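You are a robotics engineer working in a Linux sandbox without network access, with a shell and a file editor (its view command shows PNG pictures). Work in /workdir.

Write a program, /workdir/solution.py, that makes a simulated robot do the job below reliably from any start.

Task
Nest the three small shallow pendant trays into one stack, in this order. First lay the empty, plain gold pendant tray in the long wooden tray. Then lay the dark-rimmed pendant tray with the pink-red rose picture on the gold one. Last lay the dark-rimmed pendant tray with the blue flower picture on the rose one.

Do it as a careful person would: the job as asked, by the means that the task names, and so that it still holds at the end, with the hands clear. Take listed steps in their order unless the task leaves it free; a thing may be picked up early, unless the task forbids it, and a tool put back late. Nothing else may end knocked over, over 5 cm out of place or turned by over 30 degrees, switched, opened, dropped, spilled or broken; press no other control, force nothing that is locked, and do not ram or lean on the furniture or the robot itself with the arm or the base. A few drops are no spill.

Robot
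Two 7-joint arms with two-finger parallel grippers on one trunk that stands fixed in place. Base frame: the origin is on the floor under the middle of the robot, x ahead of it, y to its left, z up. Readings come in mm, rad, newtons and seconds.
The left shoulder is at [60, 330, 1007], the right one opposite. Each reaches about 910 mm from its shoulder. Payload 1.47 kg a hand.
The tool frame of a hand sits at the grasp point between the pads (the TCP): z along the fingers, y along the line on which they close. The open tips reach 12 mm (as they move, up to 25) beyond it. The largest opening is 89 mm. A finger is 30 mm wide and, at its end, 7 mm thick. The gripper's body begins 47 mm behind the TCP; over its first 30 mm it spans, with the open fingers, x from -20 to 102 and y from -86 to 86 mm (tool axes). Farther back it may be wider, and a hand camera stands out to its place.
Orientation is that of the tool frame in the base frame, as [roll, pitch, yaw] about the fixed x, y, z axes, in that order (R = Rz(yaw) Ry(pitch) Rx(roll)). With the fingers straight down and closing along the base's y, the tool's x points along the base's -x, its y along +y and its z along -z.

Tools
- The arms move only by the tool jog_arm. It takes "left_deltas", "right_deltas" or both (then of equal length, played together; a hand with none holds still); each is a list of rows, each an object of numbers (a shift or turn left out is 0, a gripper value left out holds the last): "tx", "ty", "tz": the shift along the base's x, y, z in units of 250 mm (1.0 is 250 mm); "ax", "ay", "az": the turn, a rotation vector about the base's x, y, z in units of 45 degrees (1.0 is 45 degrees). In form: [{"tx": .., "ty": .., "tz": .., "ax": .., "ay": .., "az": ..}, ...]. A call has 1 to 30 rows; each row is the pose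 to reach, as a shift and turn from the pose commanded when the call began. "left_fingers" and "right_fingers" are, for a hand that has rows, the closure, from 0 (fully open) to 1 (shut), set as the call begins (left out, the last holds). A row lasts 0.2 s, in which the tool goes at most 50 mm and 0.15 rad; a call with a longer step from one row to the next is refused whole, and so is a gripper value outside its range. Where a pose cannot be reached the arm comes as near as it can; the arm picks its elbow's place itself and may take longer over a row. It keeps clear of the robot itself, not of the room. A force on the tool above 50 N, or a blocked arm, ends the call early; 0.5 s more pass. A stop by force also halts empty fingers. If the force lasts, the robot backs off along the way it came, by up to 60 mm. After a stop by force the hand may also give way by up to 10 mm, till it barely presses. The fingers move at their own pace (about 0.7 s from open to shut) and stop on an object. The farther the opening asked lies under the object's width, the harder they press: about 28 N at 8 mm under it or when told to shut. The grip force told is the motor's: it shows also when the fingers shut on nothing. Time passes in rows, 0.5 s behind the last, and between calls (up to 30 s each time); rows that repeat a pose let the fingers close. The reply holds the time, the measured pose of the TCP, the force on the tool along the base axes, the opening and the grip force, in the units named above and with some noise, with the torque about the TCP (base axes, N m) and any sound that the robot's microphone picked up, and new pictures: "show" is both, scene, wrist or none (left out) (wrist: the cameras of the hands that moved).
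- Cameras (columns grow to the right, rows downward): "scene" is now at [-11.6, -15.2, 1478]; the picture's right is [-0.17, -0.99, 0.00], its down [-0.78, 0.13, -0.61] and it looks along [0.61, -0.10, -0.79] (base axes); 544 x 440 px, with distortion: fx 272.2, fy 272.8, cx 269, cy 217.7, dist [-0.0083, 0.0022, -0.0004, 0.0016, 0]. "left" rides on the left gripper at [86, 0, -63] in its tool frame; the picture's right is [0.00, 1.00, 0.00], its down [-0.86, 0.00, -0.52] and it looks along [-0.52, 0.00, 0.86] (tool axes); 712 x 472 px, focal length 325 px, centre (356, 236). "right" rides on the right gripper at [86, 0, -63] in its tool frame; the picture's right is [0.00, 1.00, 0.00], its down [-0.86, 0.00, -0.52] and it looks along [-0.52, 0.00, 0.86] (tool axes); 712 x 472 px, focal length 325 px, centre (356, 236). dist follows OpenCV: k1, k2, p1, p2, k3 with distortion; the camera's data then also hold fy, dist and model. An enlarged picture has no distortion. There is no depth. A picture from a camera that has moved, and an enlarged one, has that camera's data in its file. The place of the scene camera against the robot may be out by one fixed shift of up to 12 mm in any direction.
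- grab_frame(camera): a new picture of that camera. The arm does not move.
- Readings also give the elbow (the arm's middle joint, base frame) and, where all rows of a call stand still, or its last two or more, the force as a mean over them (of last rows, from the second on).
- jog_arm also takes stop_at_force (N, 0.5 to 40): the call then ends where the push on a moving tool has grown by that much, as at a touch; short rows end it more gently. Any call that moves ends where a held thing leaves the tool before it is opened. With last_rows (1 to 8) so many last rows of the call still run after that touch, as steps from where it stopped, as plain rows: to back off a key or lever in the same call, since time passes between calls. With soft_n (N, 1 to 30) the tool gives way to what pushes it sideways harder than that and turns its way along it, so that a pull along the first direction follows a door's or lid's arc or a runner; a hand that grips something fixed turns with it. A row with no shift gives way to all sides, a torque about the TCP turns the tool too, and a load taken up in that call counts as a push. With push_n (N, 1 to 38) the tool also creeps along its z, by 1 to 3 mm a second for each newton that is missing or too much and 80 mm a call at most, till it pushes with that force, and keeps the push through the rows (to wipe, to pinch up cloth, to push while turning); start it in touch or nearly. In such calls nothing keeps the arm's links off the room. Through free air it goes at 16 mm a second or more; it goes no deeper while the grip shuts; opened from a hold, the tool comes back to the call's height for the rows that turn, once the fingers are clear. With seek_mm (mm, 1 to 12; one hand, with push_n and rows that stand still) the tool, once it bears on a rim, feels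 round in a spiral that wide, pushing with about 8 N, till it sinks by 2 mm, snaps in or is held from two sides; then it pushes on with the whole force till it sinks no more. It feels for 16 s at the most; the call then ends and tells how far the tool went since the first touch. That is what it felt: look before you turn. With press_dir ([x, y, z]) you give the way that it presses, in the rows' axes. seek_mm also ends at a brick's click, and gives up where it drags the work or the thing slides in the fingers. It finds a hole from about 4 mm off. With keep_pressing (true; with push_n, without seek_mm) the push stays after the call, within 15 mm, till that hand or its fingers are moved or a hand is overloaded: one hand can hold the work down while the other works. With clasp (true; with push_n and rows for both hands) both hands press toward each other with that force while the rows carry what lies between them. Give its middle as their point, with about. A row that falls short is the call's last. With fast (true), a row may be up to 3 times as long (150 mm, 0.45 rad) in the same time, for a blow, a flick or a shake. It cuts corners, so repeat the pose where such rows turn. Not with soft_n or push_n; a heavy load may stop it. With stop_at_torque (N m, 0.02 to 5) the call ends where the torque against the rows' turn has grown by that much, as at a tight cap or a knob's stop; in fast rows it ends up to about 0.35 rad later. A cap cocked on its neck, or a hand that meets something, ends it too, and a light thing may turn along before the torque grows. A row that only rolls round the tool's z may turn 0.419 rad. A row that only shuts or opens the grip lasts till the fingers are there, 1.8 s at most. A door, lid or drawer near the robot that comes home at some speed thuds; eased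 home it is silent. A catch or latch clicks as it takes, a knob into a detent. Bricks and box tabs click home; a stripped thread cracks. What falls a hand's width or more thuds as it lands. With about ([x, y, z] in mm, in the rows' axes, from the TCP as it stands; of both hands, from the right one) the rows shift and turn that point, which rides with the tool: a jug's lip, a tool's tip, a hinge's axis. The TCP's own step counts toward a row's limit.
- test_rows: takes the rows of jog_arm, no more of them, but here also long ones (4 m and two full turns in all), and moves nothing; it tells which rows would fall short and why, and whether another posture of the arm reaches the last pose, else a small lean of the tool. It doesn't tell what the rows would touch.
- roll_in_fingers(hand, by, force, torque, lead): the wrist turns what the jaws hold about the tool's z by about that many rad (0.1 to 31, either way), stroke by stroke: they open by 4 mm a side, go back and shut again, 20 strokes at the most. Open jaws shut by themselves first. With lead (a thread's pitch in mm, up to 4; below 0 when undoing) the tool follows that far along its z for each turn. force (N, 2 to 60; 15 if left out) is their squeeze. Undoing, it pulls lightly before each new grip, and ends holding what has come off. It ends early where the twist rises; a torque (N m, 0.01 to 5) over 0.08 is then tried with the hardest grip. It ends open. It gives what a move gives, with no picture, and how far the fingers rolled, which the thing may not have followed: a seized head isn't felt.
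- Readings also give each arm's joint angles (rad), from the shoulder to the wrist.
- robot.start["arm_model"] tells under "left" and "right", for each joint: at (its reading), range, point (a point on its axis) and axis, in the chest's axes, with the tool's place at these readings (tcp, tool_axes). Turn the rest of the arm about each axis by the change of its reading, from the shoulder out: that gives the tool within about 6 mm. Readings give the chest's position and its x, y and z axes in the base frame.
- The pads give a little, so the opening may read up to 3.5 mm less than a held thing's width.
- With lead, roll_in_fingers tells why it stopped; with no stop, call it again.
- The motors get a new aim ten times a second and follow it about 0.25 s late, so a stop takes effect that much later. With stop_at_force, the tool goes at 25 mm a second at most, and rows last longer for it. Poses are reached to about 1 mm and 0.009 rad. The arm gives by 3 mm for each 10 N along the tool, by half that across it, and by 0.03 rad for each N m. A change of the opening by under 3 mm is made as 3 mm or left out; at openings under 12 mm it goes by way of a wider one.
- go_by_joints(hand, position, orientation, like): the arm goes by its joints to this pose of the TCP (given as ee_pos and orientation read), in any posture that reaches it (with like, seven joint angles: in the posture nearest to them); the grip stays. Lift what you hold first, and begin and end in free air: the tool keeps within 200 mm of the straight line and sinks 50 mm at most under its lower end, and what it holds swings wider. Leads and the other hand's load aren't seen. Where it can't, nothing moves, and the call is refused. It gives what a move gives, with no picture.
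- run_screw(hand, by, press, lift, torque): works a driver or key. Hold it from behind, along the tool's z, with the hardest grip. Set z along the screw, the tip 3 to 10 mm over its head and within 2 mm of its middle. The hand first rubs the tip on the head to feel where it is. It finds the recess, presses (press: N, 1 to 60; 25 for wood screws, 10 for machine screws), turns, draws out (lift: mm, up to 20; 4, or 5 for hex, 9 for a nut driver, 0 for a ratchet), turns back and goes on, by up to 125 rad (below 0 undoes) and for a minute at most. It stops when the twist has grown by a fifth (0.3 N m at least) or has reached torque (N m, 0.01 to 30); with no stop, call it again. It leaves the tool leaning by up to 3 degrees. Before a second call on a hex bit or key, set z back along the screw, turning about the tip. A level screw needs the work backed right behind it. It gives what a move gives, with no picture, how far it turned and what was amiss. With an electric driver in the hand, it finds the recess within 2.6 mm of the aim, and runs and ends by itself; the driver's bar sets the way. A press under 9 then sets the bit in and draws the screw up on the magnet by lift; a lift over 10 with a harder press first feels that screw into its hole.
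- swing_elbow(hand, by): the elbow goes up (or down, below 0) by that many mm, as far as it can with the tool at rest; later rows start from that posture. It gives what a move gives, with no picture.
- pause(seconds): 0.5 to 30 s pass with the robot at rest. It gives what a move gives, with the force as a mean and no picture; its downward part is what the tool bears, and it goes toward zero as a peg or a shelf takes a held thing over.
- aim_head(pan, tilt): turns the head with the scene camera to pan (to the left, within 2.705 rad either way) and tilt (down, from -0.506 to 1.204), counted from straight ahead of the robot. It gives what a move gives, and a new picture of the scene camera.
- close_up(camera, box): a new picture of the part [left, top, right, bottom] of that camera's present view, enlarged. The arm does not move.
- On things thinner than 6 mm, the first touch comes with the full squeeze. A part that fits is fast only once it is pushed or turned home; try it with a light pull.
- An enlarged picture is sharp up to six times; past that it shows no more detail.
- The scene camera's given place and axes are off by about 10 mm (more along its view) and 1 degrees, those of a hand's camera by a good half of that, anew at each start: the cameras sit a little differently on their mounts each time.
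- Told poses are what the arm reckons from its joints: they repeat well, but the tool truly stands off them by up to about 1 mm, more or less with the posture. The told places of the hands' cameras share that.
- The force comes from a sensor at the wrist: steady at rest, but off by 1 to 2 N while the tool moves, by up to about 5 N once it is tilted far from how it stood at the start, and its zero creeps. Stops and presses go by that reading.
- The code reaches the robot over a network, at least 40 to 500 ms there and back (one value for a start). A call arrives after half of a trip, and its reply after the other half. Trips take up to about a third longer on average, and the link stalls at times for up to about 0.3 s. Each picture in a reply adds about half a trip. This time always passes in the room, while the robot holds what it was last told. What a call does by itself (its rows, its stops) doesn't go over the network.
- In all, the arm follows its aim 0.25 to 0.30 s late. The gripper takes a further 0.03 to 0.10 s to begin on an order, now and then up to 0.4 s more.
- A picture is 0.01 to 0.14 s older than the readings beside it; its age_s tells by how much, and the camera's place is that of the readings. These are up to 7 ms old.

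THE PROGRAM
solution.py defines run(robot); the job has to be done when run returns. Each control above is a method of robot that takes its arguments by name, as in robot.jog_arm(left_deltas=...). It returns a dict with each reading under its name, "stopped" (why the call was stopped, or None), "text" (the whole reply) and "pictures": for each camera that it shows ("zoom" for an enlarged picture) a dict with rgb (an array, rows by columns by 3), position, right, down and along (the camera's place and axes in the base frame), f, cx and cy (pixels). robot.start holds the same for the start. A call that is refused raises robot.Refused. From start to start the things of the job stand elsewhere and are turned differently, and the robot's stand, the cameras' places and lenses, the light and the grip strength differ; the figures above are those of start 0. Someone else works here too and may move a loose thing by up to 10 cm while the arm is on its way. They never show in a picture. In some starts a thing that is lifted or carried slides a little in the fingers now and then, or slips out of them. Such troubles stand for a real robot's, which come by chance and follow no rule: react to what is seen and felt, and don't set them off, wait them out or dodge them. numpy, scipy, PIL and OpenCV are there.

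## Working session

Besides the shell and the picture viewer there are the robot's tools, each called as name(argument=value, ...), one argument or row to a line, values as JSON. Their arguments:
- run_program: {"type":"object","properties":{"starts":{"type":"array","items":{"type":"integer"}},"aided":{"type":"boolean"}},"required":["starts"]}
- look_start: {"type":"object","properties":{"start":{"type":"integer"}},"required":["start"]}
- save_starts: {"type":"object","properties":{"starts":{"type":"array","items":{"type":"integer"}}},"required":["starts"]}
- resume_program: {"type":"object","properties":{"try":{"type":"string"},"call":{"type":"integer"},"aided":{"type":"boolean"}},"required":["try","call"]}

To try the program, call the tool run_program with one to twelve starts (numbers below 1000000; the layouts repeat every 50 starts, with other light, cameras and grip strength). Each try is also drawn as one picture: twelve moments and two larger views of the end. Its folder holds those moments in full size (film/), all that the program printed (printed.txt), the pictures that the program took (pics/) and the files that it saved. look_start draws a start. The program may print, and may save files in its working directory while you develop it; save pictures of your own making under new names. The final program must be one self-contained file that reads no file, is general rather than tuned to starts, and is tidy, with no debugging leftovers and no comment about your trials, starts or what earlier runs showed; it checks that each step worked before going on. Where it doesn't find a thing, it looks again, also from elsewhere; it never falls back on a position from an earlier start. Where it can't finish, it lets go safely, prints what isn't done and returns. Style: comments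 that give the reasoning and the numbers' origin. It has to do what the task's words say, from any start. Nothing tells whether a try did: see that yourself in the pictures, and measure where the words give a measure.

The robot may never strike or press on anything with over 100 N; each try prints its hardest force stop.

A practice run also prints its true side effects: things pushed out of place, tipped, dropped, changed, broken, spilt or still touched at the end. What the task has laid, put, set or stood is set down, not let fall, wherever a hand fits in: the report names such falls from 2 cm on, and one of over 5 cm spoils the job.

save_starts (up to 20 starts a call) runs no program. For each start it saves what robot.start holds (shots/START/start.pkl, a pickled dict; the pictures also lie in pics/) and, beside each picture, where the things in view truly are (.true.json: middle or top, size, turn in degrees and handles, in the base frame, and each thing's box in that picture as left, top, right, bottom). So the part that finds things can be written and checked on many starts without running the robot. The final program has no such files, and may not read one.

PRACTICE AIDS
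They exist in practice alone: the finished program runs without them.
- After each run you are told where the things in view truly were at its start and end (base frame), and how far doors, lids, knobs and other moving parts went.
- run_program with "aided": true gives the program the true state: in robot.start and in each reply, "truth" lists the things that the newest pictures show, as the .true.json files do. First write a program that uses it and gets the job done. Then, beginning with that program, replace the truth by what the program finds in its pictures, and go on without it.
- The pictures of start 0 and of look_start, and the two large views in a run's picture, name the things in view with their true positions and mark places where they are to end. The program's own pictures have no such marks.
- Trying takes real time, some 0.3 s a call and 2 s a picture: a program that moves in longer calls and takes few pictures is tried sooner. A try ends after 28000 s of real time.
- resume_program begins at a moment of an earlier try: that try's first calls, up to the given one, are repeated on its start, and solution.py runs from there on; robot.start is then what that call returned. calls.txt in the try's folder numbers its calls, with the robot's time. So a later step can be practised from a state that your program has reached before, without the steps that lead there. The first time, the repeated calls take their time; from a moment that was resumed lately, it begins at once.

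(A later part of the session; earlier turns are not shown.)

run_program(
  starts=[58,11,12,17],
  aided=true,
)

```text
start 58: the program ran to its end; ended at 1323 s after 1022 calls; force stops 0; side effects: none; picture: runs/014_start58/film.png
truly, at the start (base frame, mm): empty pendant tray middle [652.0, -338.0, 761.0], turned -49.0 degrees; work tray top [600.0, -29.0, 764.0], turned -4.0 degrees; rose pendant middle [560.0, 308.0, 761.0], turned 109.0 degrees; bluebell pendant middle [569.0, -232.0, 761.0], turned 104.0 degrees; wooden work tray middle [600.0, -29.0, 767.0], turned -4.0 degrees; heat tool switch middle [830.0, -555.0, 814.0], slid to 0.0 (shut 0.0, open 10.0)
truly, at the end (base frame, mm): empty pendant tray middle [584.0, -59.0, 765.0], turned 94.0 degrees; work tray top [625.0, -61.0, 764.0], turned 0.0 degrees; rose pendant middle [584.0, -60.0, 768.0], turned 87.0 degrees; bluebell pendant middle [592.0, -61.0, 771.0], turned -112.0 degrees; kraft price tag middle [752.0, 710.0, 760.0], turned -90.0 degrees; kraft price tag middle [755.0, 795.0, 760.0], turned -90.0 degrees; heat tool switch middle [830.0, -555.0, 814.0], slid to 0.0 (shut 0.0, open 10.0); plywood round middle [810.0, 590.0, 761.0], turned -50.0 degrees
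truly, parts that move: heat tool switch slides from 0 (shut) to 10 (open) mm: 0 at the start, 0 to 0 on the way, 0 at the end; punch drawer slides from 0 (shut) to 135 (open) mm: 0 at the start, 0 to 0 on the way, 0 at the end; punch lever turns from -18 (shut) to 8 (open) degrees: -18 at the start, -18 to -18 on the way, -18 at the end; punch ram slides from -18 (shut) to 8 (open) mm: -17.6 at the start, -17.6 to -17.6 on the way, -17.6 at the end
Looking again: dropped on purpose
Looking again: dropped on purpose
Looking again: dropped on purpose
Looking again: the rose pendant is not in the fingers
Looking again: dropped on purpose
Looking again: dropped on purpose
Looking again: the gold pendant does not lie as it was laid
Looking again: the gold pendant is not in the fingers
Looking again: the fingers did not come down beside the pendant
Looking again: the fingers did not come down beside the pendant
Looking again: the fingers did not come down beside the pendant
Looking again: the gold pendant is not in the fingers
Looking again: dropped on purpose
Looking again: stopped in row 21 (right hand): the force on the tool changed by as much as was asked; the commanded pose now lies on the row's line, as far along as the tool got
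Looking again: dropped on purpose
Looking again: dropped on purpose
Looking again: the blue flower pendant is not in the fingers
The three pendant trays are nested in the wooden tray.

start 11: the program ran to its end; ended at 507 s after 389 calls; force stops 0; side effects: none; picture: runs/014_start11/film.png
truly, at the start (base frame, mm): empty pendant tray middle [517.0, 11.0, 761.0], turned -115.0 degrees; work tray top [594.0, 178.0, 764.0], turned -169.0 degrees; rose pendant middle [688.0, 323.0, 761.0], turned -142.0 degrees; bluebell pendant middle [561.0, -208.0, 761.0], turned 108.0 degrees; wooden work tray middle [594.0, 178.0, 767.0], turned -169.0 degrees
truly, at the end (base frame, mm): empty pendant tray middle [559.0, 146.0, 765.0], turned -99.0 degrees; work tray top [623.0, 170.0, 764.0], turned -164.0 degrees; rose pendant middle [552.0, 146.0, 768.0], turned 104.0 degrees; bluebell pendant middle [551.0, 148.0, 771.0], turned 79.0 degrees; kraft price tag middle [752.0, 710.0, 760.0], turned -90.0 degrees; kraft price tag middle [755.0, 795.0, 760.0], turned -90.0 degrees; heat tool switch middle [830.0, -555.0, 814.0], slid to 0.0 (shut 0.0, open 10.0); plywood round middle [810.0, 590.0, 761.0], turned -50.0 degrees
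truly, parts that move: heat tool switch slides from 0 (shut) to 10 (open) mm: 0 at the start, 0 to 0 on the way, 0 at the end; punch lever turns from -18 (shut) to 8 (open) degrees: -18 at the start, -18 to -18 on the way, -18 at the end; punch drawer slides from 0 (shut) to 135 (open) mm: 0 at the start, 0 to 0 on the way, 0 at the end; punch ram slides from -18 (shut) to 8 (open) mm: -17.6 at the start, -17.6 to -17.6 on the way, -17.6 at the end
Looking again: dropped on purpose
Looking again: dropped on purpose
Looking again: dropped on purpose
Looking again: dropped on purpose
Looking again: dropped on purpose
Looking again: dropped on purpose
Looking again: the blue flower pendant is not in the fingers
Looking again: dropped on purpose
Looking again: dropped on purpose
The three pendant trays are nested in the wooden tray.

start 12: the program ran to its end; ended at 690 s after 465 calls; force stops 0; side effects: none; picture: runs/014_start12/film.png
truly, at the start (base frame, mm): empty pendant tray middle [528.0, -93.0, 761.0], turned -124.0 degrees; work tray top [638.0, 153.0, 764.0], turned -86.0 degrees; rose pendant middle [558.0, 414.0, 761.0], turned 47.0 degrees; bluebell pendant middle [522.0, -433.0, 761.0], turned -143.0 degrees; wooden work tray middle [638.0, 153.0, 767.0], turned -86.0 degrees; punch lever middle [873.0, 335.0, 870.0], turned to -18.0 degrees (shut -18.0, open 8.0); punch drawer middle [832.0, 335.0, 770.0], slid to 0.0 (shut 0.0, open 135.0); ochre-inked charm middle [811.0, -3.0, 764.0], turned -52.0 degrees; punch ram middle [880.0, 335.0, 834.0], slid to -17.6 (shut -18.0, open 8.0); purple patterned card middle [795.0, 445.0, 760.0], turned -87.0 degrees; circle punch middle [860.0, 335.0, 810.0], turned -90.0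 degrees; finished flower charm middle [893.0, 71.0, 764.0], turned -62.0 degrees; twine loop middle [914.0, 98.0, 761.0]
truly, at the end (base frame, mm): empty pendant tray middle [655.0, 75.0, 765.0], turned -14.0 degrees; work tray top [645.0, 148.0, 764.0], turned -85.0 degrees; rose pendant middle [655.0, 75.0, 768.0], turned -26.0 degrees; bluebell pendant middle [713.0, 236.0, 761.0], turned -30.0 degrees; kraft price tag middle [752.0, 660.0, 760.0], turned -90.0 degrees; kraft price tag middle [755.0, 745.0, 760.0], turned -90.0 degrees; heat tool switch middle [830.0, -605.0, 814.0], slid to 0.0 (shut 0.0, open 10.0)
truly, parts that move: punch lever turns from -18 (shut) to 8 (open) degrees: -18 at the start, -18 to -18 on the way, -18 at the end; punch drawer slides from 0 (shut) to 135 (open) mm: 0 at the start, 0 to 0 on the way, 0 at the end; punch ram slides from -18 (shut) to 8 (open) mm: -17.6 at the start, -17.6 to -17.6 on the way, -17.6 at the end; heat tool switch slides from 0 (shut) to 10 (open) mm: 0 at the start, 0 to 0 on the way, 0 at the end
Looking again: dropped on purpose
Looking again: dropped on purpose
Looking again: dropped on purpose
Looking again: dropped on purpose
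Looking again: dropped on purpose
Looking again: dropped on purpose
Looking again: dropped on purpose
Looking again: stopped in row 18 (left hand): the force on the tool changed by as much as was asked; the commanded pose now lies on the row's line, as far along as the tool got
Looking again: stopped in row 17 (left hand): the force on the tool changed by as much as was asked; the commanded pose now lies on the row's line, as far along as the tool got
Looking again: dropped on purpose
Looking again: dropped on purpose
Not finished, as a pendant is out of reach. Still to be laid: blue flower.

start 17: the program ran to its end; ended at 727 s after 515 calls; force stops 0; side effects: none; picture: runs/014_start17/film.png
truly, at the start (base frame, mm): empty pendant tray middle [656.0, -162.0, 761.0], turned 148.0 degrees; work tray top [633.0, 43.0, 764.0], turned -74.0 degrees; rose pendant middle [492.0, 425.0, 761.0], turned 55.0 degrees; bluebell pendant middle [619.0, -344.0, 761.0], turned -124.0 degrees; wooden work tray middle [633.0, 43.0, 767.0], turned -74.0 degrees; flat glue brush middle [808.0, -285.0, 764.0], turned 73.0 degrees; felt-faced presser middle [880.0, -335.0, 792.0], turned -90.0 degrees; navy backing disc middle [812.0, -90.0, 761.0], turned -90.0 degrees; lid middle [925.0, -255.0, 830.0], turned -90.0 degrees; craft heat tool middle [830.0, -530.0, 786.0], turned -90.0 degrees; decoupage glue jar middle [925.0, -255.0, 796.0], turned -90.0 degrees
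truly, at the end (base frame, mm): empty pendant tray middle [636.0, -4.0, 765.0], turned -147.0 degrees; work tray top [622.0, 59.0, 764.0], turned -70.0 degrees; rose pendant middle [629.0, 1.0, 768.0], turned 49.0 degrees; bluebell pendant middle [635.0, -4.0, 771.0], turned -129.0 degrees; kraft price tag middle [752.0, 710.0, 760.0], turned -90.0 degrees; kraft price tag middle [755.0, 795.0, 760.0], turned -90.0 degrees; heat tool switch middle [830.0, -555.0, 814.0], slid to 0.0 (shut 0.0, open 10.0); plywood round middle [810.0, 590.0, 761.0], turned -50.0 degrees
truly, parts that move: heat tool switch slides from 0 (shut) to 10 (open) mm: 0 at the start, 0 to 0 on the way, 0 at the end; punch lever turns from -18 (shut) to 8 (open) degrees: -18 at the start, -18 to -18 on the way, -18 at the end; punch drawer slides from 0 (shut) to 135 (open) mm: 0 at the start, 0 to 0 on the way, 0 at the end; punch ram slides from -18 (shut) to 8 (open) mm: -17.6 at the start, -17.6 to -17.6 on the way, -17.6 at the end
Looking again: dropped on purpose
Looking again: stopped in row 16 (right hand): the force on the tool changed by as much as was asked; the commanded pose now lies on the row's line, as far along as the tool got
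Looking again: stopped in row 19 (right hand): the force on the tool changed by as much as was asked; the commanded pose now lies on the row's line, as far along as the tool got
Looking again: dropped on purpose
Looking again: dropped on purpose
Looking again: dropped on purpose
Looking again: dropped on purpose
Looking again: dropped on purpose
Looking again: dropped on purpose
Looking again: the blue flower pendant is not in the fingers
Looking again: dropped on purpose
Looking again: dropped on purpose
Looking again: the fingers did not come down beside the pendant
Looking again: the fingers did not come down beside the pendant
The three pendant trays are nested in the wooden tray.
```

```bash
cd /workdir && python brief.py 014_start58 | cut -c1-150 | sed -n '1,175p'
```

```text
===== 014_start58
#39 (right, Disc([ 640.7 -258.6 763.1] tilt 0.9 eye 48.0)) | empt [ 640.1 -259.8] z763 t0 e44 tray [600, -29] -4
#44 Tray([599. -28.] 176.2) | tray [600, -29] -4
    plan_grip  ([ 640.7 -258.6], 30.0, 45.0, 760.0)
     td  0.1
    DROP gold [660.3  24.9] outside 1.8 to goal 81.0
#79 Tray([599. -26.] 175.8) | tray [600, -29] -4
#81 (left, Disc([664.8 32.9 772.1] tilt 32.2 eye 144.0)) | empt [663.9  31.2] z783 t32 e136 tray [600, -29] -4
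#84 Tray([601. -29.] 175.8) | tray [600, -29] -4
    plan_grip  ([665.8  41.9], 290.0, 57.0, 760.0)
    put_down (left, gold, [665.  65.], 760.0)
     td  0.0
#99 (left, Disc([666.4 51.6 765. ] tilt 1.8 eye 136.0)) | empt [665.   51.4] z763 t0 e139 tray [600, -29] -4
    plan_grip  ([665.4  54.4], 315.0, 45.0, 760.0)
     td  0.4
    DROP gold [618.6 -73.6] outside -11.8 to goal 48.0
#117 (right, Disc([619.9 -69.7 772.9] tilt 20.3 eye 108.0)) | empt [618.7 -71.9] z781 t20 e100 tray [600, -29] -4
#120 Tray([599. -28.] 176.2) | tray [600, -29] -4
    plan_grip  ([620.8 -59.2], 60.0, 45.0, 764.0)
    put_down (right, gold, [620. -35.], 764.0)
     td  0.1
#134 (right, Disc([619.8 -45.4 767.7] tilt 1.0 eye 100.0)) | empt [618.8 -45.9] z767 t0 e101 tray [600, -29] -4
    plan_grip  ([619.8 -45.4], 60.0, 45.0, 764.0)
     td  0.1
    DROP gold [556.1 -73.6] outside -6.7 to goal 62.6
#148 (right, Disc([558.1 -65.3 772.2] tilt 24.7 eye 152.0)) | empt [558.1 -67.5] z782 t24 e141 tray [607, -29] -4
#151 Tray([608. -28.] 176.0) | tray [607, -29] -4
    plan_grip  ([558.5 -54.8], 60.0, 57.0, 764.0)
    put_down (right, gold, [560. -30.], 764.0)
     td  -0.2
#165 (right, Disc([561.5 -42. 767.6] tilt 3.0 eye 140.0)) | empt [561.  -42.6] z767 t0 e139 tray [607, -29] -4
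    plan_grip  ([560.9 -40.6], 85.0, 45.0, 764.0)
     td  0.1
    put_down (right, gold, [608. -28.], 764.0, 135.0)
     td  -0.2
#181 (right, Disc([611.2 -27.2 766.9] tilt 1.5 eye 188.0)) | empt [611.  -28.4] z767 t0 e188 tray [614, -26] -4
#187 Tray([615. -26.] 176.2) | tray [614, -26] -4
    is_laid  -> True
#192 (left, Disc([564.1 309.5 764.1] tilt 0.4 eye 200.0)) | tray [614, -26] -4 rose [563.8 309.3] z763 t0 e199
    plan_grip  ([564.1 309.5], 35.0, 45.0, 760.0)
     td  -0.1
#208 (left, Disc([582.7 223. 764.2] tilt 0.7 eye 188.0)) | tray [614, -26] -4 rose [582.  222.5] z763 t0 e187
#211 Tray([615. -25.] 175.8) | tray [614, -26] -4
    plan_grip  ([582.7 223. ], 30.0, 45.0, 760.0)
     td  0.3
    DROP rose [602.4 -30.2] outside -48.9 to goal 9.3
#224 (left, Disc([601.4 -31.5 770.9] tilt 0.6 eye 208.0)) | tray [614, -26] -4 rose [601.5 -32. ] z770 t0 e210
#227 Tray([614. -25.] 175.5) | tray [614, -26] -4
    plan_grip  ([601.4 -31.5], 75.0, 45.0, 764.0)
    DROP rose [561.7  31.7] outside -2.6 to goal 76.7
#239 (left, Disc([561.7 31.4 778.2] tilt 0.5 eye 248.0)) | tray [614, -26] -4 rose [561.4  31.7] z777 t0 e249
#242 Tray([615. -25.] 175.5) | tray [614, -26] -4
    plan_grip  ([563.   32.1], 60.0, 45.0, 764.0)
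     td  0.3
    put_down (left, rose, [580.  75.], 760.0)
     td  0.1
    !! sight Mishap('the gold pendant does not lie as it was laid')
    !! lay Mishap('the gold pendant does not lie as it was laid')
#260 (left, Disc([607.9 -24. 769.5] tilt 1.6 eye 188.0)) | empt [608.  -24.4] z767 t0 e188 tray [612, -23] -4
    is_laid  -> False
#266 Tray([612. -22.] 175.2) | tray [612, -23] -4
    plan_grip  ([607.9 -24. ], 30.0, 45.0, 764.0)
     td  0.2
    put_down (left, gold, [612. -22.], 764.0, 30.0)
     td  0.4
#281 (left, Disc([612. -21.8 769.4] tilt 0.7 eye 188.0)) | empt [613.  -22.4] z767 t0 e189 tray [612, -29] -5
    is_laid  -> False
    plan_grip  ([612.  -21.8], 30.0, 45.0, 764.0)
     td  0.2
    put_down (left, gold, [612. -22.], 764.0, 30.0)
     td  0.1
#300 (left, Disc([612.2 -21.7 769.5] tilt 0.6 eye 188.0)) | empt [613.  -22.4] z767 t0 e189 tray [614, -24] -7
    is_laid  -> False
    plan_grip  ([612.2 -21.7], 30.0, 45.0, 764.0)
     td  0.0
    put_down (left, gold, [612. -22.], 764.0, 30.0)
     td  0.0
#319 (left, Disc([611. -21.3 769.5] tilt 1.1 eye 188.0)) | empt [611.  -22.4] z767 t0 e188 tray [614, -30] -7
    is_laid  -> False
    plan_slide  ([595.  -21.3], [-25.   0.], [212.2 213.2])
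     td  -2.8
#334 (left, Disc([596.7 -23. 769.1] tilt 0.7 eye 188.0)) | empt [595.  -22.4] z767 t0 e188 tray [613, -30] -7
    plan_grip  ([596.7 -23. ], 55.0, 45.0, 764.0)
     td  0.0
    put_down (left, gold, [612. -22.], 764.0, 35.0)
    !! put_down Mishap('the gold pendant is not in the fingers')
    !! lay Mishap('the gold pendant is not in the fingers')
#347 (left, Disc([612.5 -21.4 769.3] tilt 2.3 eye 168.0)) | empt [612.9 -21.7] z767 t0 e170 tray [616, -36] -7
#350 Tray([617. -35.] 172.2) | tray [616, -36] -7
    plan_grip  ([612.5 -21.4], 25.0, 45.0, 764.0)
     td  0.3
    put_down (left, gold, [612.  -34.3], 764.0, 25.0)
     td  0.2
#365 (left, Disc([612.5 -34.1 769.8] tilt 1.0 eye 168.0)) | empt [612.9 -34.8] z767 t0 e169 tray [616, -36] -7
    is_laid  -> False
    plan_grip  ([612.5 -34.1], 20.0, 45.0, 764.0)
     td  0.2
    put_down (left, gold, [612.  -34.3], 764.0, 20.0)
     td  0.3
#384 (left, Disc([611.8 -33.9 769.7] tilt 1.8 eye 168.0)) | empt [611.9 -34.7] z767 t0 e170 tray [617, -41] -5
    is_laid  -> False
    plan_grip  ([611.8 -33.9], 20.0, 45.0, 764.0)
     td  0.2
    put_down (left, gold, [612.  -34.3], 764.0, 20.0)
     td  0.1
#403 (left, Disc([610.5 -33.5 769.5] tilt 2.2 eye 172.0)) | empt [611.  -34.6] z767 t0 e171 tray [616, -45] -7
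    is_laid  -> False
    plan_slide  ([594.5 -29.5], [-24.3   6.1], [199.2 199.8])
     td  -2.7
#418 (left, Disc([594.7 -30.7 769.1] tilt 1.3 eye 168.0)) | empt [593.  -30.6] z767 t0 e171 tray [616, -45] -7
    plan_grip  ([594.7 -30.7], 30.0, 45.0, 764.0)
     td  0.2
    put_down (left, gold, [612.  -34.3], 764.0, 30.0)
     td  -0.1
#434 (left, Disc([612.4 -34.2 769.8] tilt 1.6 eye 168.0)) | empt [612.9 -34.8] z767 t0 e169 tray [617, -41] -8
    is_laid  -> False
    plan_grip  ([612.4 -34.2], 20.0, 45.0, 764.0)
     td  0.2
    put_down (left, gold, [612.  -34.3], 764.0, 20.0)
     td  0.1
#453 (left, Disc([612.2 -33.1 769.8] tilt 0.8 eye 168.0)) | empt [611.9 -33.8] z767 t0 e169 tray [619, -37] -10
    is_laid  -> False
    plan_grip  ([612.2 -33.1], 20.0, 45.0, 764.0)
     td  0.2
    put_down (left, gold, [612.  -34.3], 764.0, 20.0)
     td  0.3
#472 (left, Disc([612.5 -33.4 769.8] tilt 0.6 eye 168.0)) | empt [612.9 -34.8] z767 t0 e169 tray [619, -35] -10
    is_laid  -> False
    plan_slide  ([596.5 -33.4], [-25.   0.], [213. 214.])
     td  -3.2
#487 (left, Disc([597.3 -34.5 769.1] tilt 0.9 eye 164.0)) | empt [595.9 -33.8] z767 t0 e168 tray [619, -35] -10
    plan_grip  ([597.3 -34.5], 30.0, 45.0, 764.0)
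     td  0.3
    put_down (left, gold, [612.  -34.3], 764.0, 30.0)
     td  0.1
#503 (left, Disc([613.4 -34.1 769.9] tilt 0.6 eye 168.0)) | empt [613.9 -34.8] z767 t0 e169 tray [621, -40] -8
    is_laid  -> False
    plan_grip  ([613.4 -34.1], 35.0, 45.0, 764.0)
     td  0.3
    put_down (left, gold, [612.  -34.3], 764.0, 35.0)
     td  0.1
#522 (left, Disc([613. -34.2 769.5] tilt 0.9 eye 168.0)) | empt [612.9 -34.8] z767 t0 e168 tray [621, -35] -10
    is_laid  -> False
    plan_grip  ([613.  -34.2], 30.0, 45.0, 764.0)
     td  0.3
    put_down (left, gold, [612.  -34.3], 764.0, 30.0)
     td  0.3
#541 (left, Disc([612.7 -33.9 769.5] tilt 0.5 eye 168.0)) | empt [612.9 -34.8] z767 t0 e168 tray [623, -41] -8
    is_laid  -> False
    plan_slide  ([596.7 -33.9], [-25.   0.], [213.1 214. ])
     td  -3.1
#556 (left, Disc([597.2 -34.5 769. ] tilt 0.8 eye 164.0)) | empt [595.9 -33.8] z767 t0 e168 tray [623, -41] -8
    plan_grip  ([597.2 -34.5], 30.0, 45.0, 764.0)
     td  0.4
    put_down (left, gold, [612.  -34.3], 764.0, 30.0)
     td  0.1
#572 (left, Disc([612.7 -34.4 769.6] tilt 1.1 eye 168.0)) | empt [612.9 -34.8] z767 t0 e169 tray [624, -46] -6
    is_laid  -> False
    plan_grip  ([612.7 -34.4], 20.0, 45.0, 764.0)
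     td  0.2
    put_down (left, gold, [612.  -34.3], 764.0, 20.0)
     td  0.1
#591 (left, Disc([613.2 -33.9 769.6] tilt 0.5 eye 168.0)) | empt [612.9 -34.8] z767 t0 e169 tray [624, -46] -6
    is_laid  -> False
    plan_grip  ([613.2 -33.9], 35.0, 45.0, 764.0)
     td  0.1
    put_down (left, gold, [612.  -34.3], 764.0, 35.0)
     td  0.1
#610 (left, Disc([613.5 -34.2 769.4] tilt 1.6 eye 168.0)) | empt [613.9 -34.8] z767 t0 e169 tray [624, -42] -7
    is_laid  -> False
    plan_slide  ([597.5 -34.2], [-25.   0.], [213. 214.])
     td  -2.6
#625 (left, Disc([597.9 -35.1 769. ] tilt 0.7 eye 168.0)) | empt [596.9 -34.8] z767 t0 e169 tray [624, -42] -7
    plan_grip  ([597.9 -35.1], 20.0, 45.0, 764.0)
     td  0.1
```

```bash
cd /workdir && python brief.py 014_start58 | cut -c1-150 | sed -n '/^#7[0-9][0-9] /,$p' | grep -v 'Tray(' | tail -95
```

```text
#707 (left, Disc([608. -44.9 769.5] tilt 0.9 eye 172.0)) | empt [608.  -45.5] z767 t0 e173 tray [627, -52] -3
    is_laid  -> False
    plan_grip  ([608.  -44.9], 25.0, 45.0, 764.0)
     td  0.0
    put_down (left, gold, [607.1 -45.5], 764.0, 25.0)
     td  0.2
#726 (left, Disc([607.6 -44.9 769.7] tilt 2.2 eye 172.0)) | empt [608.  -46.4] z767 t0 e174 tray [628, -58] -1
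    is_laid  -> False
    plan_grip  ([607.6 -44.9], 20.0, 45.0, 764.0)
     td  0.1
    put_down (left, gold, [607.1 -45.5], 764.0, 20.0)
     td  -0.1
#745 (left, Disc([607.3 -45.6 769.7] tilt 1.7 eye 176.0)) | empt [608.  -46.3] z767 t0 e175 tray [628, -59] -1
    is_laid  -> False
    plan_slide  ([591.3 -41.6], [-24.3   6.1], [200.2 200.9])
     td  -2.8
#760 (left, Disc([590.5 -41.7 769. ] tilt 0.5 eye 172.0)) | empt [589.  -41.3] z767 t0 e175 tray [628, -59] -1
    plan_grip  ([590.5 -41.7], 20.0, 45.0, 764.0)
     td  2.0
    !! pick_up Mishap('the fingers did not come down beside the pendant')
#770 (left, Disc([588.7 -39.8 769.5] tilt 2.3 eye 176.0)) | empt [589.  -41.3] z767 t0 e175 tray [628, -58] -1
    plan_grip  ([588.7 -39.8], 35.0, 45.0, 764.0)
     td  2.1
    !! pick_up Mishap('the fingers did not come down beside the pendant')
#782 (left, Disc([588.7 -40.3 769.6] tilt 1.7 eye 176.0)) | empt [589.  -41.3] z767 t0 e175 tray [629, -58] -1
    plan_slide  ([572.7 -48.3], [-22.4 -11.2], [241.1 242.8])
     td  -3.0
#796 (left, Disc([573.3 -48.9 769.1] tilt 0.3 eye 172.0)) | empt [572.  -49.3] z767 t0 e175 tray [629, -58] -1
    plan_grip  ([573.3 -48.9], 40.0, 45.0, 764.0)
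     td  0.3
    put_down (left, gold, [599.  -56.6], 764.0, 40.0)
     td  6.0
    !! put_down Mishap('the gold pendant is not in the fingers')
    !! lay Mishap('the gold pendant is not in the fingers')
#816 (right, Disc([600. -64.1 767.4] tilt 0.8 eye 176.0)) | empt [600.  -64.3] z767 t0 e175 tray [629, -59] 0
    plan_grip  ([600.  -64.1], 315.0, 45.0, 764.0)
     td  0.1
    put_down (right, gold, [598.  -57.9], 764.0, 325.0)
     td  0.0
#835 (right, Disc([598.5 -56.6 767.7] tilt 0.6 eye 184.0)) | empt [598.  -57.7] z767 t0 e185 tray [628, -62] 0
    is_laid  -> True
#847 (left, Disc([579.1 74.5 764.3] tilt 0.6 eye 220.0)) | tray [628, -62] 0 rose [579.   73.7] z763 t0 e222
    plan_grip  ([579.1  74.5], 80.0, 45.0, 760.0)
     td  0.2
    put_down (left, rose, [598.7 -58.3], 767.0, 45.0)
     td  0.1
#873 (right, Disc([598.9 -57.7 769.1] tilt 0.2 eye 188.0)) | tray [628, -62] 0 rose [598.  -59.2] z770 t0 e177
    is_laid  -> True
#884 (right, Disc([ 573.5 -230.1 761.9] tilt 0.1 eye 196.0)) | tray [628, -62] 0 blue [ 572.9 -231. ] z763 t0 e194
    plan_grip  ([ 573.5 -230.1], 20.0, 45.0, 760.0)
     td  0.1
    DROP blue flower [655.6  -2.8] outside 2.0 to goal 78.5
#898 (right, Disc([656.3  5.4 770.3] tilt 31.6 eye 256.0)) | tray [628, -62] 0 blue [655.9   3.9] z785 t32 e257
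    plan_grip  ([656.4  15.9], 60.0, 45.0, 760.0)
    !! pick_up Mishap("stopped in row 21 (right hand): the force on the tool changed by as much as was asked; the 
#909 (right, Disc([656.4  5.5 770.5] tilt 31.6 eye 256.0)) | tray [628, -62] 0 blue [655.9   3.9] z785 t32 e257
    plan_grip  ([656.5  16. ], 60.0, 45.0, 760.0)
    put_down (right, blue flower, [645.  40.], 760.0)
     td  0.0
#926 (right, Disc([645.9 27.4 761.7] tilt 0.2 eye 260.0)) | tray [628, -63] 0 blue [645.8  25.9] z763 t0 e259
    plan_grip  ([645.9  27.4], 60.0, 45.0, 760.0)
     td  0.3
    DROP blue flower [538.7 -24.1] outside -18.3 to goal 69.3
#940 (right, Disc([539.5 -30.4 765.9] tilt 0.4 eye 272.0)) | tray [628, -63] 0 blue [538.9 -31. ] z767 t0 e272
    plan_grip  ([539.6 -33.4], 60.0, 45.0, 764.0)
     td  0.3
    DROP blue flower [ 703.2 -111.1] outside -4.6 to goal 116.8
#956 (right, Disc([ 703.1 -100.7 772.5] tilt 22.9 eye 272.0)) | tray [624, -62] 0 blue [ 702.9 -102. ] z783 t23 e272
    plan_grip  ([703.2 -91.7], 70.0, 45.0, 764.0)
    put_down (right, blue flower, [700. -65.], 764.0)
     td  0.0
#973 (right, Disc([701.1 -74.1 765.8] tilt 0.5 eye 276.0)) | tray [627, -62] 0 blue [700.6 -75. ] z767 t0 e276
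    plan_grip  ([701.1 -74.1], 85.0, 45.0, 764.0)
     td  0.1
    !! sight Mishap('the blue flower pendant is not in the fingers')
    !! lay Mishap('the blue flower pendant is not in the fingers')
#986 (right, Disc([638.6 -65.3 766. ] tilt 0.4 eye 304.0)) | tray [623, -63] 0 blue [637.7 -65.7] z767 t0 e305
    plan_grip  ([640.9 -67.3], 295.0, 45.0, 764.0)
     td  0.1
    put_down (right, blue flower, [591.2 -60.4], 770.0, 325.0)
     td  -0.2
#1011 (right, Disc([589. -58.7 771.7] tilt 0.3 eye 180.0)) | tray [625, -61] 0 blue [588.3 -59.5] z773 t0 e338
    is_laid  -> True
```

```bash
cd /workdir && python brief.py 014_start12 014_start17 014_start11 | grep -v 'Tray(' | grep -v -e '     td' -e put_down | sed 's/Disc//; s/  */ /g' | cut -c1-140
```

```text
===== 014_start12
#22 (left, ([524.5 -90.2 763.1] tilt 1.1 eye 328.0)) | empt [524.7 -90.8] z763 t0 e326 tray [638, 153] -86
 plan_grip ([524.5 -90.2], 25.0, 45.0, 760.0)
 DROP gold [695.5 128.8] outside 0.2 to goal 67.8
#38 (left, ([705.3 129.2 768.4] tilt 34.2 eye 68.0)) | empt [703.6 127.8] z783 t33 e54 tray [638, 153] -86
 plan_grip ([715.8 129.7], 20.0, 57.0, 760.0)
#55 (left, ([720.5 162.5 762.9] tilt 3.2 eye 64.0)) | empt [721. 161.5] z763 t0 e60 tray [638, 153] -86
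 plan_grip ([723.2 163.8], 40.0, 45.0, 760.0)
 DROP gold [606.9 40.3] outside -15.6 to goal 56.8
#69 (left, ([604.9 41. 773.7] tilt 21.0 eye 36.0)) | empt [604.4 40.2] z781 t21 e27 tray [638, 153] -86
 plan_grip None
 nudge (left, gold, ([604.9 41. 773.7] tilt 21.0 eye 36.0))
#80 (left, ([611.5 43.5 769.8] tilt 2.2 eye 32.0)) | empt [612.5 41. ] z767 t0 e30 tray [638, 153] -86
 plan_grip None
 plan_slide ([635.5 67.5], [17.7 17.7], [73. 69.7])
#93 (left, ([630.8 63.1 768.8] tilt 0.1 eye 28.0)) | empt [631.6 62.9] z767 t0 e31 tray [638, 153] -86
 plan_grip ([632.9 65.2], 70.0, 45.0, 764.0)
 DROP gold [584.4 221.7] outside -7.8 to goal 147.4
#107 (left, ([580.8 221.6 777.9] tilt 0.8 eye 0.0)) | empt [582. 221.2] z777 t0 e357 tray [642, 149] -85
 plan_grip None
 plan_slide ([624.8 233.6], [24.1 6.6], [27.3 25. ])
#124 (left, ([582.7 221.8 778. ] tilt 0.8 eye 0.0)) | empt [584. 221.2] z777 t0 e357 tray [641, 149] -85
 plan_grip None
 plan_slide ([626.7 225.8], [24.1 6.6], [27.3 25.9])
#136 (left, ([591. 222.5 773.7] tilt 20.9 eye 352.0)) | empt [591. 222.1] z781 t21 e358 tray [641, 149] -85
 plan_grip ([602.9 224.2], 20.0, 45.0, 764.0)
#151 (left, ([611. 228.6 768.2] tilt 1.3 eye 0.0)) | empt [612. 228.1] z767 t0 e358 tray [641, 149] -85
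 plan_grip ([611. 228.6], 20.0, 45.0, 764.0)
#167 (left, ([647.5 82.6 768.5] tilt 1.3 eye 76.0)) | empt [648. 82.1] z767 t0 e76 tray [640, 154] -85
 is_laid -> True
#175 (left, ([560.3 411.7 762.6] tilt 0.7 eye 140.0)) | tray [640, 154] -85 rose [560.9 411.3] z763 t0 e137
 plan_grip ([560.3 411.7], 320.0, 45.0, 760.0)
 DROP rose [594.7 178.5] outside -12.1 to goal 110.3
#190 (left, ([595.9 179.7 773.4] tilt 25.5 eye 76.0)) | tray [640, 154] -85 rose [595.6 178.2] z782 t25 e70
 plan_grip ([607.9 180.6], 20.0, 57.0, 764.0)
#208 (left, ([616.3 176.7 766.9] tilt 0.3 eye 72.0)) | tray [640, 155] -85 rose [617.5 176.3] z767 t0 e68
 plan_grip ([621.2 180.1], 50.0, 45.0, 764.0)
 DROP rose [589.5 193.6] outside -8.4 to goal 126.0
#222 (left, ([575.1 192.5 770.7] tilt 5.8 eye 40.0)) | tray [645, 150] -85 rose [575.7 191.8] z786 t32 e34
 plan_grip ([566.1 191.7], 20.0, 45.0, 760.0)
#239 (left, ([555.9 185.6 762.7] tilt 0.4 eye 36.0)) | tray [645, 150] -85 rose [555.8 184.6] z763 t0 e37
 plan_grip ([555.9 185.6], 40.0, 45.0, 760.0)
 DROP rose [598. 33.] outside 1.6 to goal 69.6
#253 (left, ([588.6 32.9 770.6] tilt 13.2 eye 0.0)) | tray [645, 150] -85 rose [589. 31.9] z784 t31 e2
 plan_grip None
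 plan_slide ([556.6 48.9], [-26.8 13.4], [182.8 182.9])
#267 (left, ([584.9 33.5 769.5] tilt 25.1 eye 356.0)) | tray [646, 150] -85 rose [585. 32.3] z781 t25 e356
 plan_grip ([577.4 33.4], 30.0, 45.0, 760.0)
#282 (left, ([564.4 35.1 762. ] tilt 0.5 eye 0.0)) | tray [646, 150] -85 rose [565. 34.3] z763 t0 e356
 plan_grip ([564.4 35.1], 45.0, 45.0, 760.0)
#305 (left, ([654.1 76.6 768.9] tilt 0.6 eye 64.0)) | tray [646, 150] -85 rose [654.2 75.4] z770 t0 e64
 is_laid -> True
#328 (right, ([ 518.4 -430.3 762.9] tilt 0.5 eye 304.0)) | tray [646, 150] -85 blue [ 519.6 -429.8] z763 t0 e307
 plan_grip ([ 518.4 -430.3], 305.0, 45.0, 760.0)
#351 (left, ([ 535.8 -174.2 761.9] tilt 0.5 eye 336.0)) | tray [646, 150] -85 blue [ 536.3 -175.4] z763 t0 e337
 plan_grip ([ 535.8 -174.2], 35.0, 45.0, 760.0)
 DROP blue flower [642.9 273.6] outside -10.8 to goal 197.8
#365 (left, ([644. 272.6 772.8] tilt 25.5 eye 8.0)) | tray [646, 150] -85 blue [644. 272.8] z781 t25 e3
 plan_grip ([644.6 265.1], 280.0, 57.0, 764.0)
 !! pick_up Mishap("stopped in row 18 (left hand): the force on the tool changed by as much as was asked; the c
#377 (left, ([643.9 272.1 773.6] tilt 24.0 eye 8.0)) | tray [646, 150] -85 blue [644. 271.8] z780 t24 e3
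 plan_grip ([644.5 264.6], 280.0, 57.0, 764.0)
 !! pick_up Mishap("stopped in row 17 (left hand): the force on the tool changed by as much as was asked; the c
#388 (left, ([644.1 271.4 773.9] tilt 23.3 eye 8.0)) | tray [646, 150] -85 blue [644. 270.9] z780 t23 e2
 nudge (left, blue flower, ([644.1 271.4 773.9] tilt 23.3 eye 8.0))
#399 (left, ([645.6 264.8 766.2] tilt 0.5 eye 4.0)) | tray [646, 150] -85 blue [646. 263.7] z767 t0 e4
 plan_grip None
 plan_slide ([641.6 236.8], [ -3.5 -24.7], [267.6 270.7])
#412 (left, ([641.5 237.2 766.9] tilt 0.4 eye 8.0)) | tray [646, 150] -85 blue [642. 235.7] z767 t0 e4
 plan_grip ([641.5 237.2], 20.0, 45.0, 764.0)
 DROP blue flower [692.7 76.8] outside -14.7 to goal 38.4
#427 (left, ([690.9 77.2 772.8] tilt 22.6 eye 180.0)) | tray [647, 144] -85 blue [692.1 76. ] z783 t22 e14
 plan_grip ([684.9 76.9], 25.0, 45.0, 764.0)
#444 (left, ([658.4 152. 766.6] tilt 0.4 eye 20.0)) | tray [647, 144] -85 blue [658.2 150.7] z767 t0 e19
 plan_grip ([658.4 152. ], 50.0, 45.0, 764.0)
 DROP blue flower [690.6 238.2] outside -3.6 to goal 166.1
#458 (left, ([710.8 233.9 762.6] tilt 0.4 eye 64.0)) | tray [645, 148] -85 blue [711. 232.5] z763 t0 e60
 plan_grip None
 !! plan_slide Unfinished('a pendant is out of reach')
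 !! slide Unfinished('a pendant is out of reach')
===== 014_start17
#24 (right, ([ 656.8 -158.1 763. ] tilt 0.9 eye 240.0)) | empt [ 658.1 -158.6] z763 t0 e238 tray [633, 43] -74
 plan_grip ([ 656.8 -158.1], 55.0, 45.0, 760.0)
 DROP gold [687.3 -77.1] outside -2.9 to goal 99.1
#40 (right, ([686.7 -78.5 778.3] tilt 0.7 eye 268.0)) | empt [688.3 -78. ] z777 t0 e265 tray [633, 43] -74
 plan_grip None
 plan_slide ([662.7 -38.5], [-12.9 21.4], [99.6 95.4])
#54 (right, ([676.3 -56.3 773.1] tilt 26.1 eye 268.0)) | empt [677.1 -58. ] z786 t26 e269 tray [625, 55] -74
 plan_grip ([676.3 -56.3], 80.0, 45.0, 764.0)
 !! pick_up Mishap("stopped in row 16 (right hand): the force on the tool changed by as much as was asked; the 
#63 (right, ([676.3 -56.1 772.9] tilt 26.0 eye 268.0)) | empt [677.1 -57. ] z786 t25 e269 tray [625, 55] -74
 plan_grip None
 plan_slide ([656.3 -24.1], [-18.5 29.7], [98.5 95. ])
#77 (right, ([663.8 -34.1 772. ] tilt 18.8 eye 268.0)) | empt [664.1 -35. ] z781 t19 e268 tray [616, 71] -74
 plan_grip ([663.8 -34.1], 80.0, 45.0, 764.0)
 !! pick_up Mishap("stopped in row 19 (right hand): the force on the tool changed by as much as was asked; the 
#86 (right, ([663.8 -34. 771.9] tilt 19.0 eye 268.0)) | empt [664.1 -35. ] z781 t19 e268 tray [616, 71] -74
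 plan_grip ([656.7 -24.4], 280.0, 45.0, 764.0)
#103 (right, ([650.6 -16.6 768.6] tilt 0.8 eye 264.0)) | empt [651.2 -18. ] z767 t0 e267 tray [614, 69] -75
 plan_grip ([650.6 -16.6], 70.0, 45.0, 764.0)
 DROP gold [687.2 -43. ] outside -6.3 to goal 74.0
#118 (right, ([682.7 -34.7 772.3] tilt 22.9 eye 316.0)) | empt [684.2 -35.1] z784 t23 e314 tray [618, 70] -74
 plan_grip None
 nudge (right, gold, ([682.7 -34.7 772.3] tilt 22.9 eye 316.0))
#129 (right, ([679.1 -26.6 768.1] tilt 4.4 eye 328.0)) | empt [680.6 -27.9] z767 t0 e328 tray [618, 70] -74
 plan_grip None
 plan_slide ([647.1 -10.6], [-22.4 11.2], [127.8 125.1])
#142 (right, ([654.2 -12.6 767.7] tilt 0.5 eye 328.0)) | empt [654.6 -12.9] z767 t0 e328 tray [618, 70] -74
 plan_grip ([654.2 -12.6], 310.0, 45.0, 764.0)
 DROP gold [585.9 45.5] outside -17.2 to goal 67.2
#156 (right, ([586.2 47.1 767.6] tilt 0.9 eye 304.0)) | empt [586.8 45.3] z767 t0 e304 tray [616, 65] -74
 plan_grip None
 plan_slide ([610.2 55.1], [ 11.9 -22. ], [261.8 262.6])
#170 (right, ([606.6 54.6 768.2] tilt 1.1 eye 308.0)) | empt [607.8 52.3] z767 t0 e304 tray [616, 65] -74
 plan_grip ([606.6 54.6], 75.0, 45.0, 764.0)
#186 (right, ([630.3 9.5 768.4] tilt 0.7 eye 300.0)) | empt [631.1 9.5] z767 t0 e299 tray [620, 68] -73
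 is_laid -> True
#209 (left, ([495.4 423.5 763. ] tilt 0.4 eye 148.0)) | tray [620, 68] -73 rose [495.3 422.7] z763 t0 e145
 plan_grip ([495.4 423.5], 305.0, 45.0, 760.0)
 DROP rose [624.5 -73.1] outside 2.2 to goal 83.6
#230 (right, ([628.2 -83.8 769.7] tilt 28.1 eye 140.0)) | tray [620, 68] -73 rose [628.8 -84.9] z784 t29 e134
 plan_grip ([630.5 -90.9], 85.0, 45.0, 760.0)
#247 (right, ([ 642. -100.9 762.2] tilt 0.5 eye 136.0)) | tray [620, 68] -73 rose [ 642.9 -101.7] z763 t0 e137
 plan_grip ([ 642. -100.9], 280.0, 45.0, 760.0)
 DROP rose [574.1 72.2] outside -14.5 to goal 83.4
#265 (left, ([576. 73.2 773.9] tilt 23.5 eye 148.0)) | tray [620, 68] -73 rose [575.4 72.8] z784 t24 e147
 plan_grip ([586. 76.5], 45.0, 57.0, 764.0)
#282 (left, ([598.6 76.7 766.5] tilt 0.5 eye 148.0)) | tray [620, 68] -73 rose [599.3 76.8] z767 t0 e146
 plan_grip ([600.1 76.6], 20.0, 45.0, 764.0)
 DROP rose [631.8 40.3] outside -52.2 to goal 30.1
#296 (left, ([630.4 41.6 766.2] tilt 0.4 eye 140.0)) | tray [620, 66] -73 rose [630. 41.3] z767 t0 e138
 plan_grip ([629.4 46. ], 310.0, 45.0, 764.0)
#319 (left, ([634.4 9.3 769.6] tilt 0.4 eye 136.0)) | tray [624, 66] -72 rose [634.9 9.2] z770 t0 e136
 is_laid -> True
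#331 (right, ([ 614.8 -341.6 762.8] tilt 0.7 eye 324.0)) | tray [624, 66] -72 blue [ 615.7 -341.8] z763 t0 e326
 plan_grip ([ 614.8 -341.6], 315.0, 45.0, 760.0)
 DROP blue flower [642. 17.2] outside -51.7 to goal 10.9
#346 (right, ([641.7 17.8 771.9] tilt 0.4 eye 256.0)) | tray [624, 66] -72 blue [642. 17.3] z773 t0 e355
 plan_grip ([641.7 17.8], 60.0, 45.0, 764.0)
 !! pick_up Mishap('the blue flower pendant is not in the fingers')
#360 (right, ([647. 22.2 772.3] tilt 18.4 eye 260.0)) | tray [624, 66] -72 blue [647.3 21.4] z779 t18 e339
 plan_grip ([653.3 28.6], 195.0, 45.0, 764.0)
#381 (left, ([612.3 74. 766.6] tilt 0.7 eye 344.0)) | tray [624, 67] -72 blue [612.1 74. ] z767 t0 e345
 plan_grip ([612.3 74. ], 20.0, 45.0, 764.0)
 DROP blue flower [593.3 186. ] outside -12.0 to goal 181.3
#395 (left, ([597.4 176. 772.5] tilt 21.6 eye 356.0)) | tray [624, 61] -72 blue [597.1 176.7] z780 t21 e350
 plan_grip ([599.9 168.9], 305.0, 57.0, 764.0)
#413 (left, ([593.7 150.1 766.7] tilt 0.4 eye 344.0)) | tray [620, 58] -70 blue [593.2 149.3] z767 t0 e341
 plan_grip ([593.7 150.1], 340.0, 45.0, 764.0)
 DROP blue flower [623.3 -56.3] outside -19.7 to goal 66.7
#427 (left, ([625.5 -55.5 766.1] tilt 0.3 eye 320.0)) | tray [621, 59] -71 blue [624.9 -55.4] z767 t0 e320
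 plan_grip None
 plan_slide ([637.5 -43.5], [10.6 22.7], [99.8 98.1])
#442 (left, ([637.8 -41.7 766.9] tilt 0.4 eye 316.0)) | tray [621, 59] -71 blue [637.9 -42.4] z767 t0 e320
 plan_grip ([637.8 -41.7], 320.0, 45.0, 764.0)
 !! pick_up Mishap('the fingers did not come down beside the pendant')
#453 (left, ([637.4 -41.8 766. ] tilt 0.3 eye 76.0)) | tray [621, 59] -71 blue [637.9 -42.4] z767 t0 e320
 plan_grip ([637.4 -41.8], 320.0, 45.0, 764.0)
 !! pick_up Mishap('the fingers did not come down beside the pendant')
#465 (left, ([637.4 -41.9 766.3] tilt 0.3 eye 76.0)) | tray [621, 59] -71 blue [637.9 -42.4] z767 t0 e320
 plan_slide ([665.4 -29.9], [ 3. 24.8], [116.5 114.2])
#480 (left, ([663.7 -31.2 766.5] tilt 0.6 eye 316.0)) | tray [621, 59] -71 blue [663.9 -31.4] z767 t0 e320
 plan_grip ([663.7 -31.2], 325.0, 45.0, 764.0)
 overhang 2.1
#504 (left, ([631.5 -1.3 772. ] tilt 0.3 eye 136.0)) | tray [622, 59] -70 blue [631.9 -1.5] z773 t0 e321
 is_laid -> True
===== 014_start11
#22 (left, ([513.1 14.5 762.6] tilt 1.0 eye 332.0)) | empt [513.4 12.7] z763 t0 e335 tray [594, 178] -169
 plan_grip ([513.1 14.5], 20.0, 45.0, 760.0)
 DROP gold [536.5 205.1] outside -18.9 to goal 41.2
#38 (left, ([537.2 201.1 769.1] tilt 2.7 eye 36.0)) | empt [537.9 199.5] z767 t0 e39 tray [594, 178] -169
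 plan_grip None
 plan_slide ([545.2 177.1], [ 7.9 -23.7], [302.9 305.7])
#56 (left, ([522.3 127.9 768.1] tilt 1.2 eye 48.0)) | empt [523.2 126.1] z767 t0 e46 tray [602, 160] -166
 plan_grip None
 plan_slide ([542.3 163.9], [14.6 26.2], [85.2 80.2])
#69 (left, ([537.8 151.9 768.1] tilt 1.7 eye 48.0)) | empt [538.4 150.9] z767 t0 e50 tray [602, 160] -166
 plan_grip ([538.8 154.7], 90.0, 45.0, 764.0)
 DROP gold [602.3 223.1] outside -14.6 to goal 96.5
#90 (left, ([603.9 234. 764.1] tilt 0.9 eye 140.0)) | empt [603.9 232.2] z763 t0 e136 tray [609, 158] -166
 plan_grip ([602.7 238.3], 295.0, 45.0, 760.0)
 DROP gold [665.9 230.6] outside -1.0 to goal 154.2
#107 (left, ([666.6 227.4 778.7] tilt 0.4 eye 132.0)) | empt [667.8 225.1] z777 t0 e134 tray [609, 158] -166
 plan_grip ([663.6 227.9], 180.0, 45.0, 764.0)
#125 (left, ([537.1 140.7 768.3] tilt 0.5 eye 352.0)) | empt [538.1 138.7] z767 t0 e350 tray [611, 162] -165
 is_laid -> True
#133 (left, ([684.6 327.3 762.3] tilt 0.2 eye 308.0)) | tray [611, 162] -165 rose [685.5 326.2] z763 t0 e308
 plan_grip ([684.6 327.3], 320.0, 45.0, 760.0)
 DROP rose [582.5 194.6] outside -19.4 to goal 70.7
#148 (left, ([582.7 191.7 772.7] tilt 18.2 eye 292.0)) | tray [611, 162] -165 rose [583.4 190.7] z779 t18 e294
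 plan_grip ([584.3 185.9], 300.0, 45.0, 764.0)
#165 (left, ([603.3 177.1 766.7] tilt 0.3 eye 296.0)) | tray [611, 162] -165 rose [604.3 175.6] z767 t0 e295
 plan_grip ([603.3 177.1], 325.0, 45.0, 764.0)
 DROP rose [703.4 247.9] outside 2.3 to goal 198.0
#179 (left, ([699.5 260.3 770.9] tilt 26.0 eye 312.0)) | tray [616, 166] -165 rose [700.8 259.4] z784 t29 e303
 plan_grip None
 nudge (left, rose, ([699.5 260.3 770.9] tilt 26.0 eye 312.0))
#189 (left, ([693.9 267.4 768.7] tilt 21.5 eye 284.0)) | tray [616, 166] -165 rose [695.2 265.9] z778 t21 e282
 plan_grip ([693.2 270.3], 290.0, 45.0, 760.0)
#204 (left, ([691.7 284.7 762.5] tilt 0.3 eye 284.0)) | tray [616, 166] -165 rose [692. 283.9] z763 t0 e284
 plan_grip ([691.7 284.7], 300.0, 45.0, 760.0)
 DROP rose [649.5 236.3] outside 1.4 to goal 147.8
#218 (left, ([647.5 245.9 771. ] tilt 29.9 eye 308.0)) | tray [616, 166] -165 rose [648.7 244.3] z785 t30 e305
 plan_grip ([645.3 253.1], 295.0, 45.0, 760.0)
#235 (left, ([643. 264.8 762.6] tilt 0.3 eye 300.0)) | tray [616, 166] -165 rose [643.9 263.4] z763 t0 e301
 plan_grip ([643. 264.8], 310.0, 45.0, 760.0)
#258 (left, ([544. 146.2 770.1] tilt 0.6 eye 352.0)) | tray [616, 166] -165 rose [544.9 145. ] z770 t0 e194
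 is_laid -> True
#285 (right, ([ 563.5 -208. 762.7] tilt 0.4 eye 200.0)) | tray [616, 166] -165 blue [ 564.8 -206.8] z763 t0 e198
 plan_grip ([ 563.5 -208. ], 20.0, 45.0, 760.0)
#303 (left, ([522.6 75.8 771.3] tilt 33.6 eye 224.0)) | tray [616, 166] -165 blue [522.4 75.2] z783 t33 e234
 plan_grip ([525.6 65.7], 315.0, 57.0, 760.0)
#321 (left, ([542.9 58.8 762.6] tilt 0.4 eye 228.0)) | tray [616, 166] -165 blue [543.5 57.1] z763 t0 e231
 plan_grip ([542.4 55.9], 290.0, 45.0, 760.0)
 DROP blue flower [717.5 238.4] outside -14.5 to goal 195.9
#335 (left, ([717.5 241.6 776.5] tilt 0.4 eye 228.0)) | tray [616, 166] -165 blue [718.7 240. ] z777 t0 e228
 plan_grip ([711.6 240.3], 20.0, 45.0, 764.0)
 DROP blue flower [590.5 214.1] outside -3.7 to goal 81.7
#352 (left, ([603.2 201. 766.4] tilt 0.5 eye 240.0)) | tray [616, 169] -164 blue [603. 199.5] z767 t0 e240
 plan_grip ([603.9 195. ], 290.0, 45.0, 764.0)
#378 (left, ([553.7 149.4 773. ] tilt 0.5 eye 352.0)) | tray [623, 170] -164 blue [554.9 147.2] z773 t0 e169
 is_laid -> True
```

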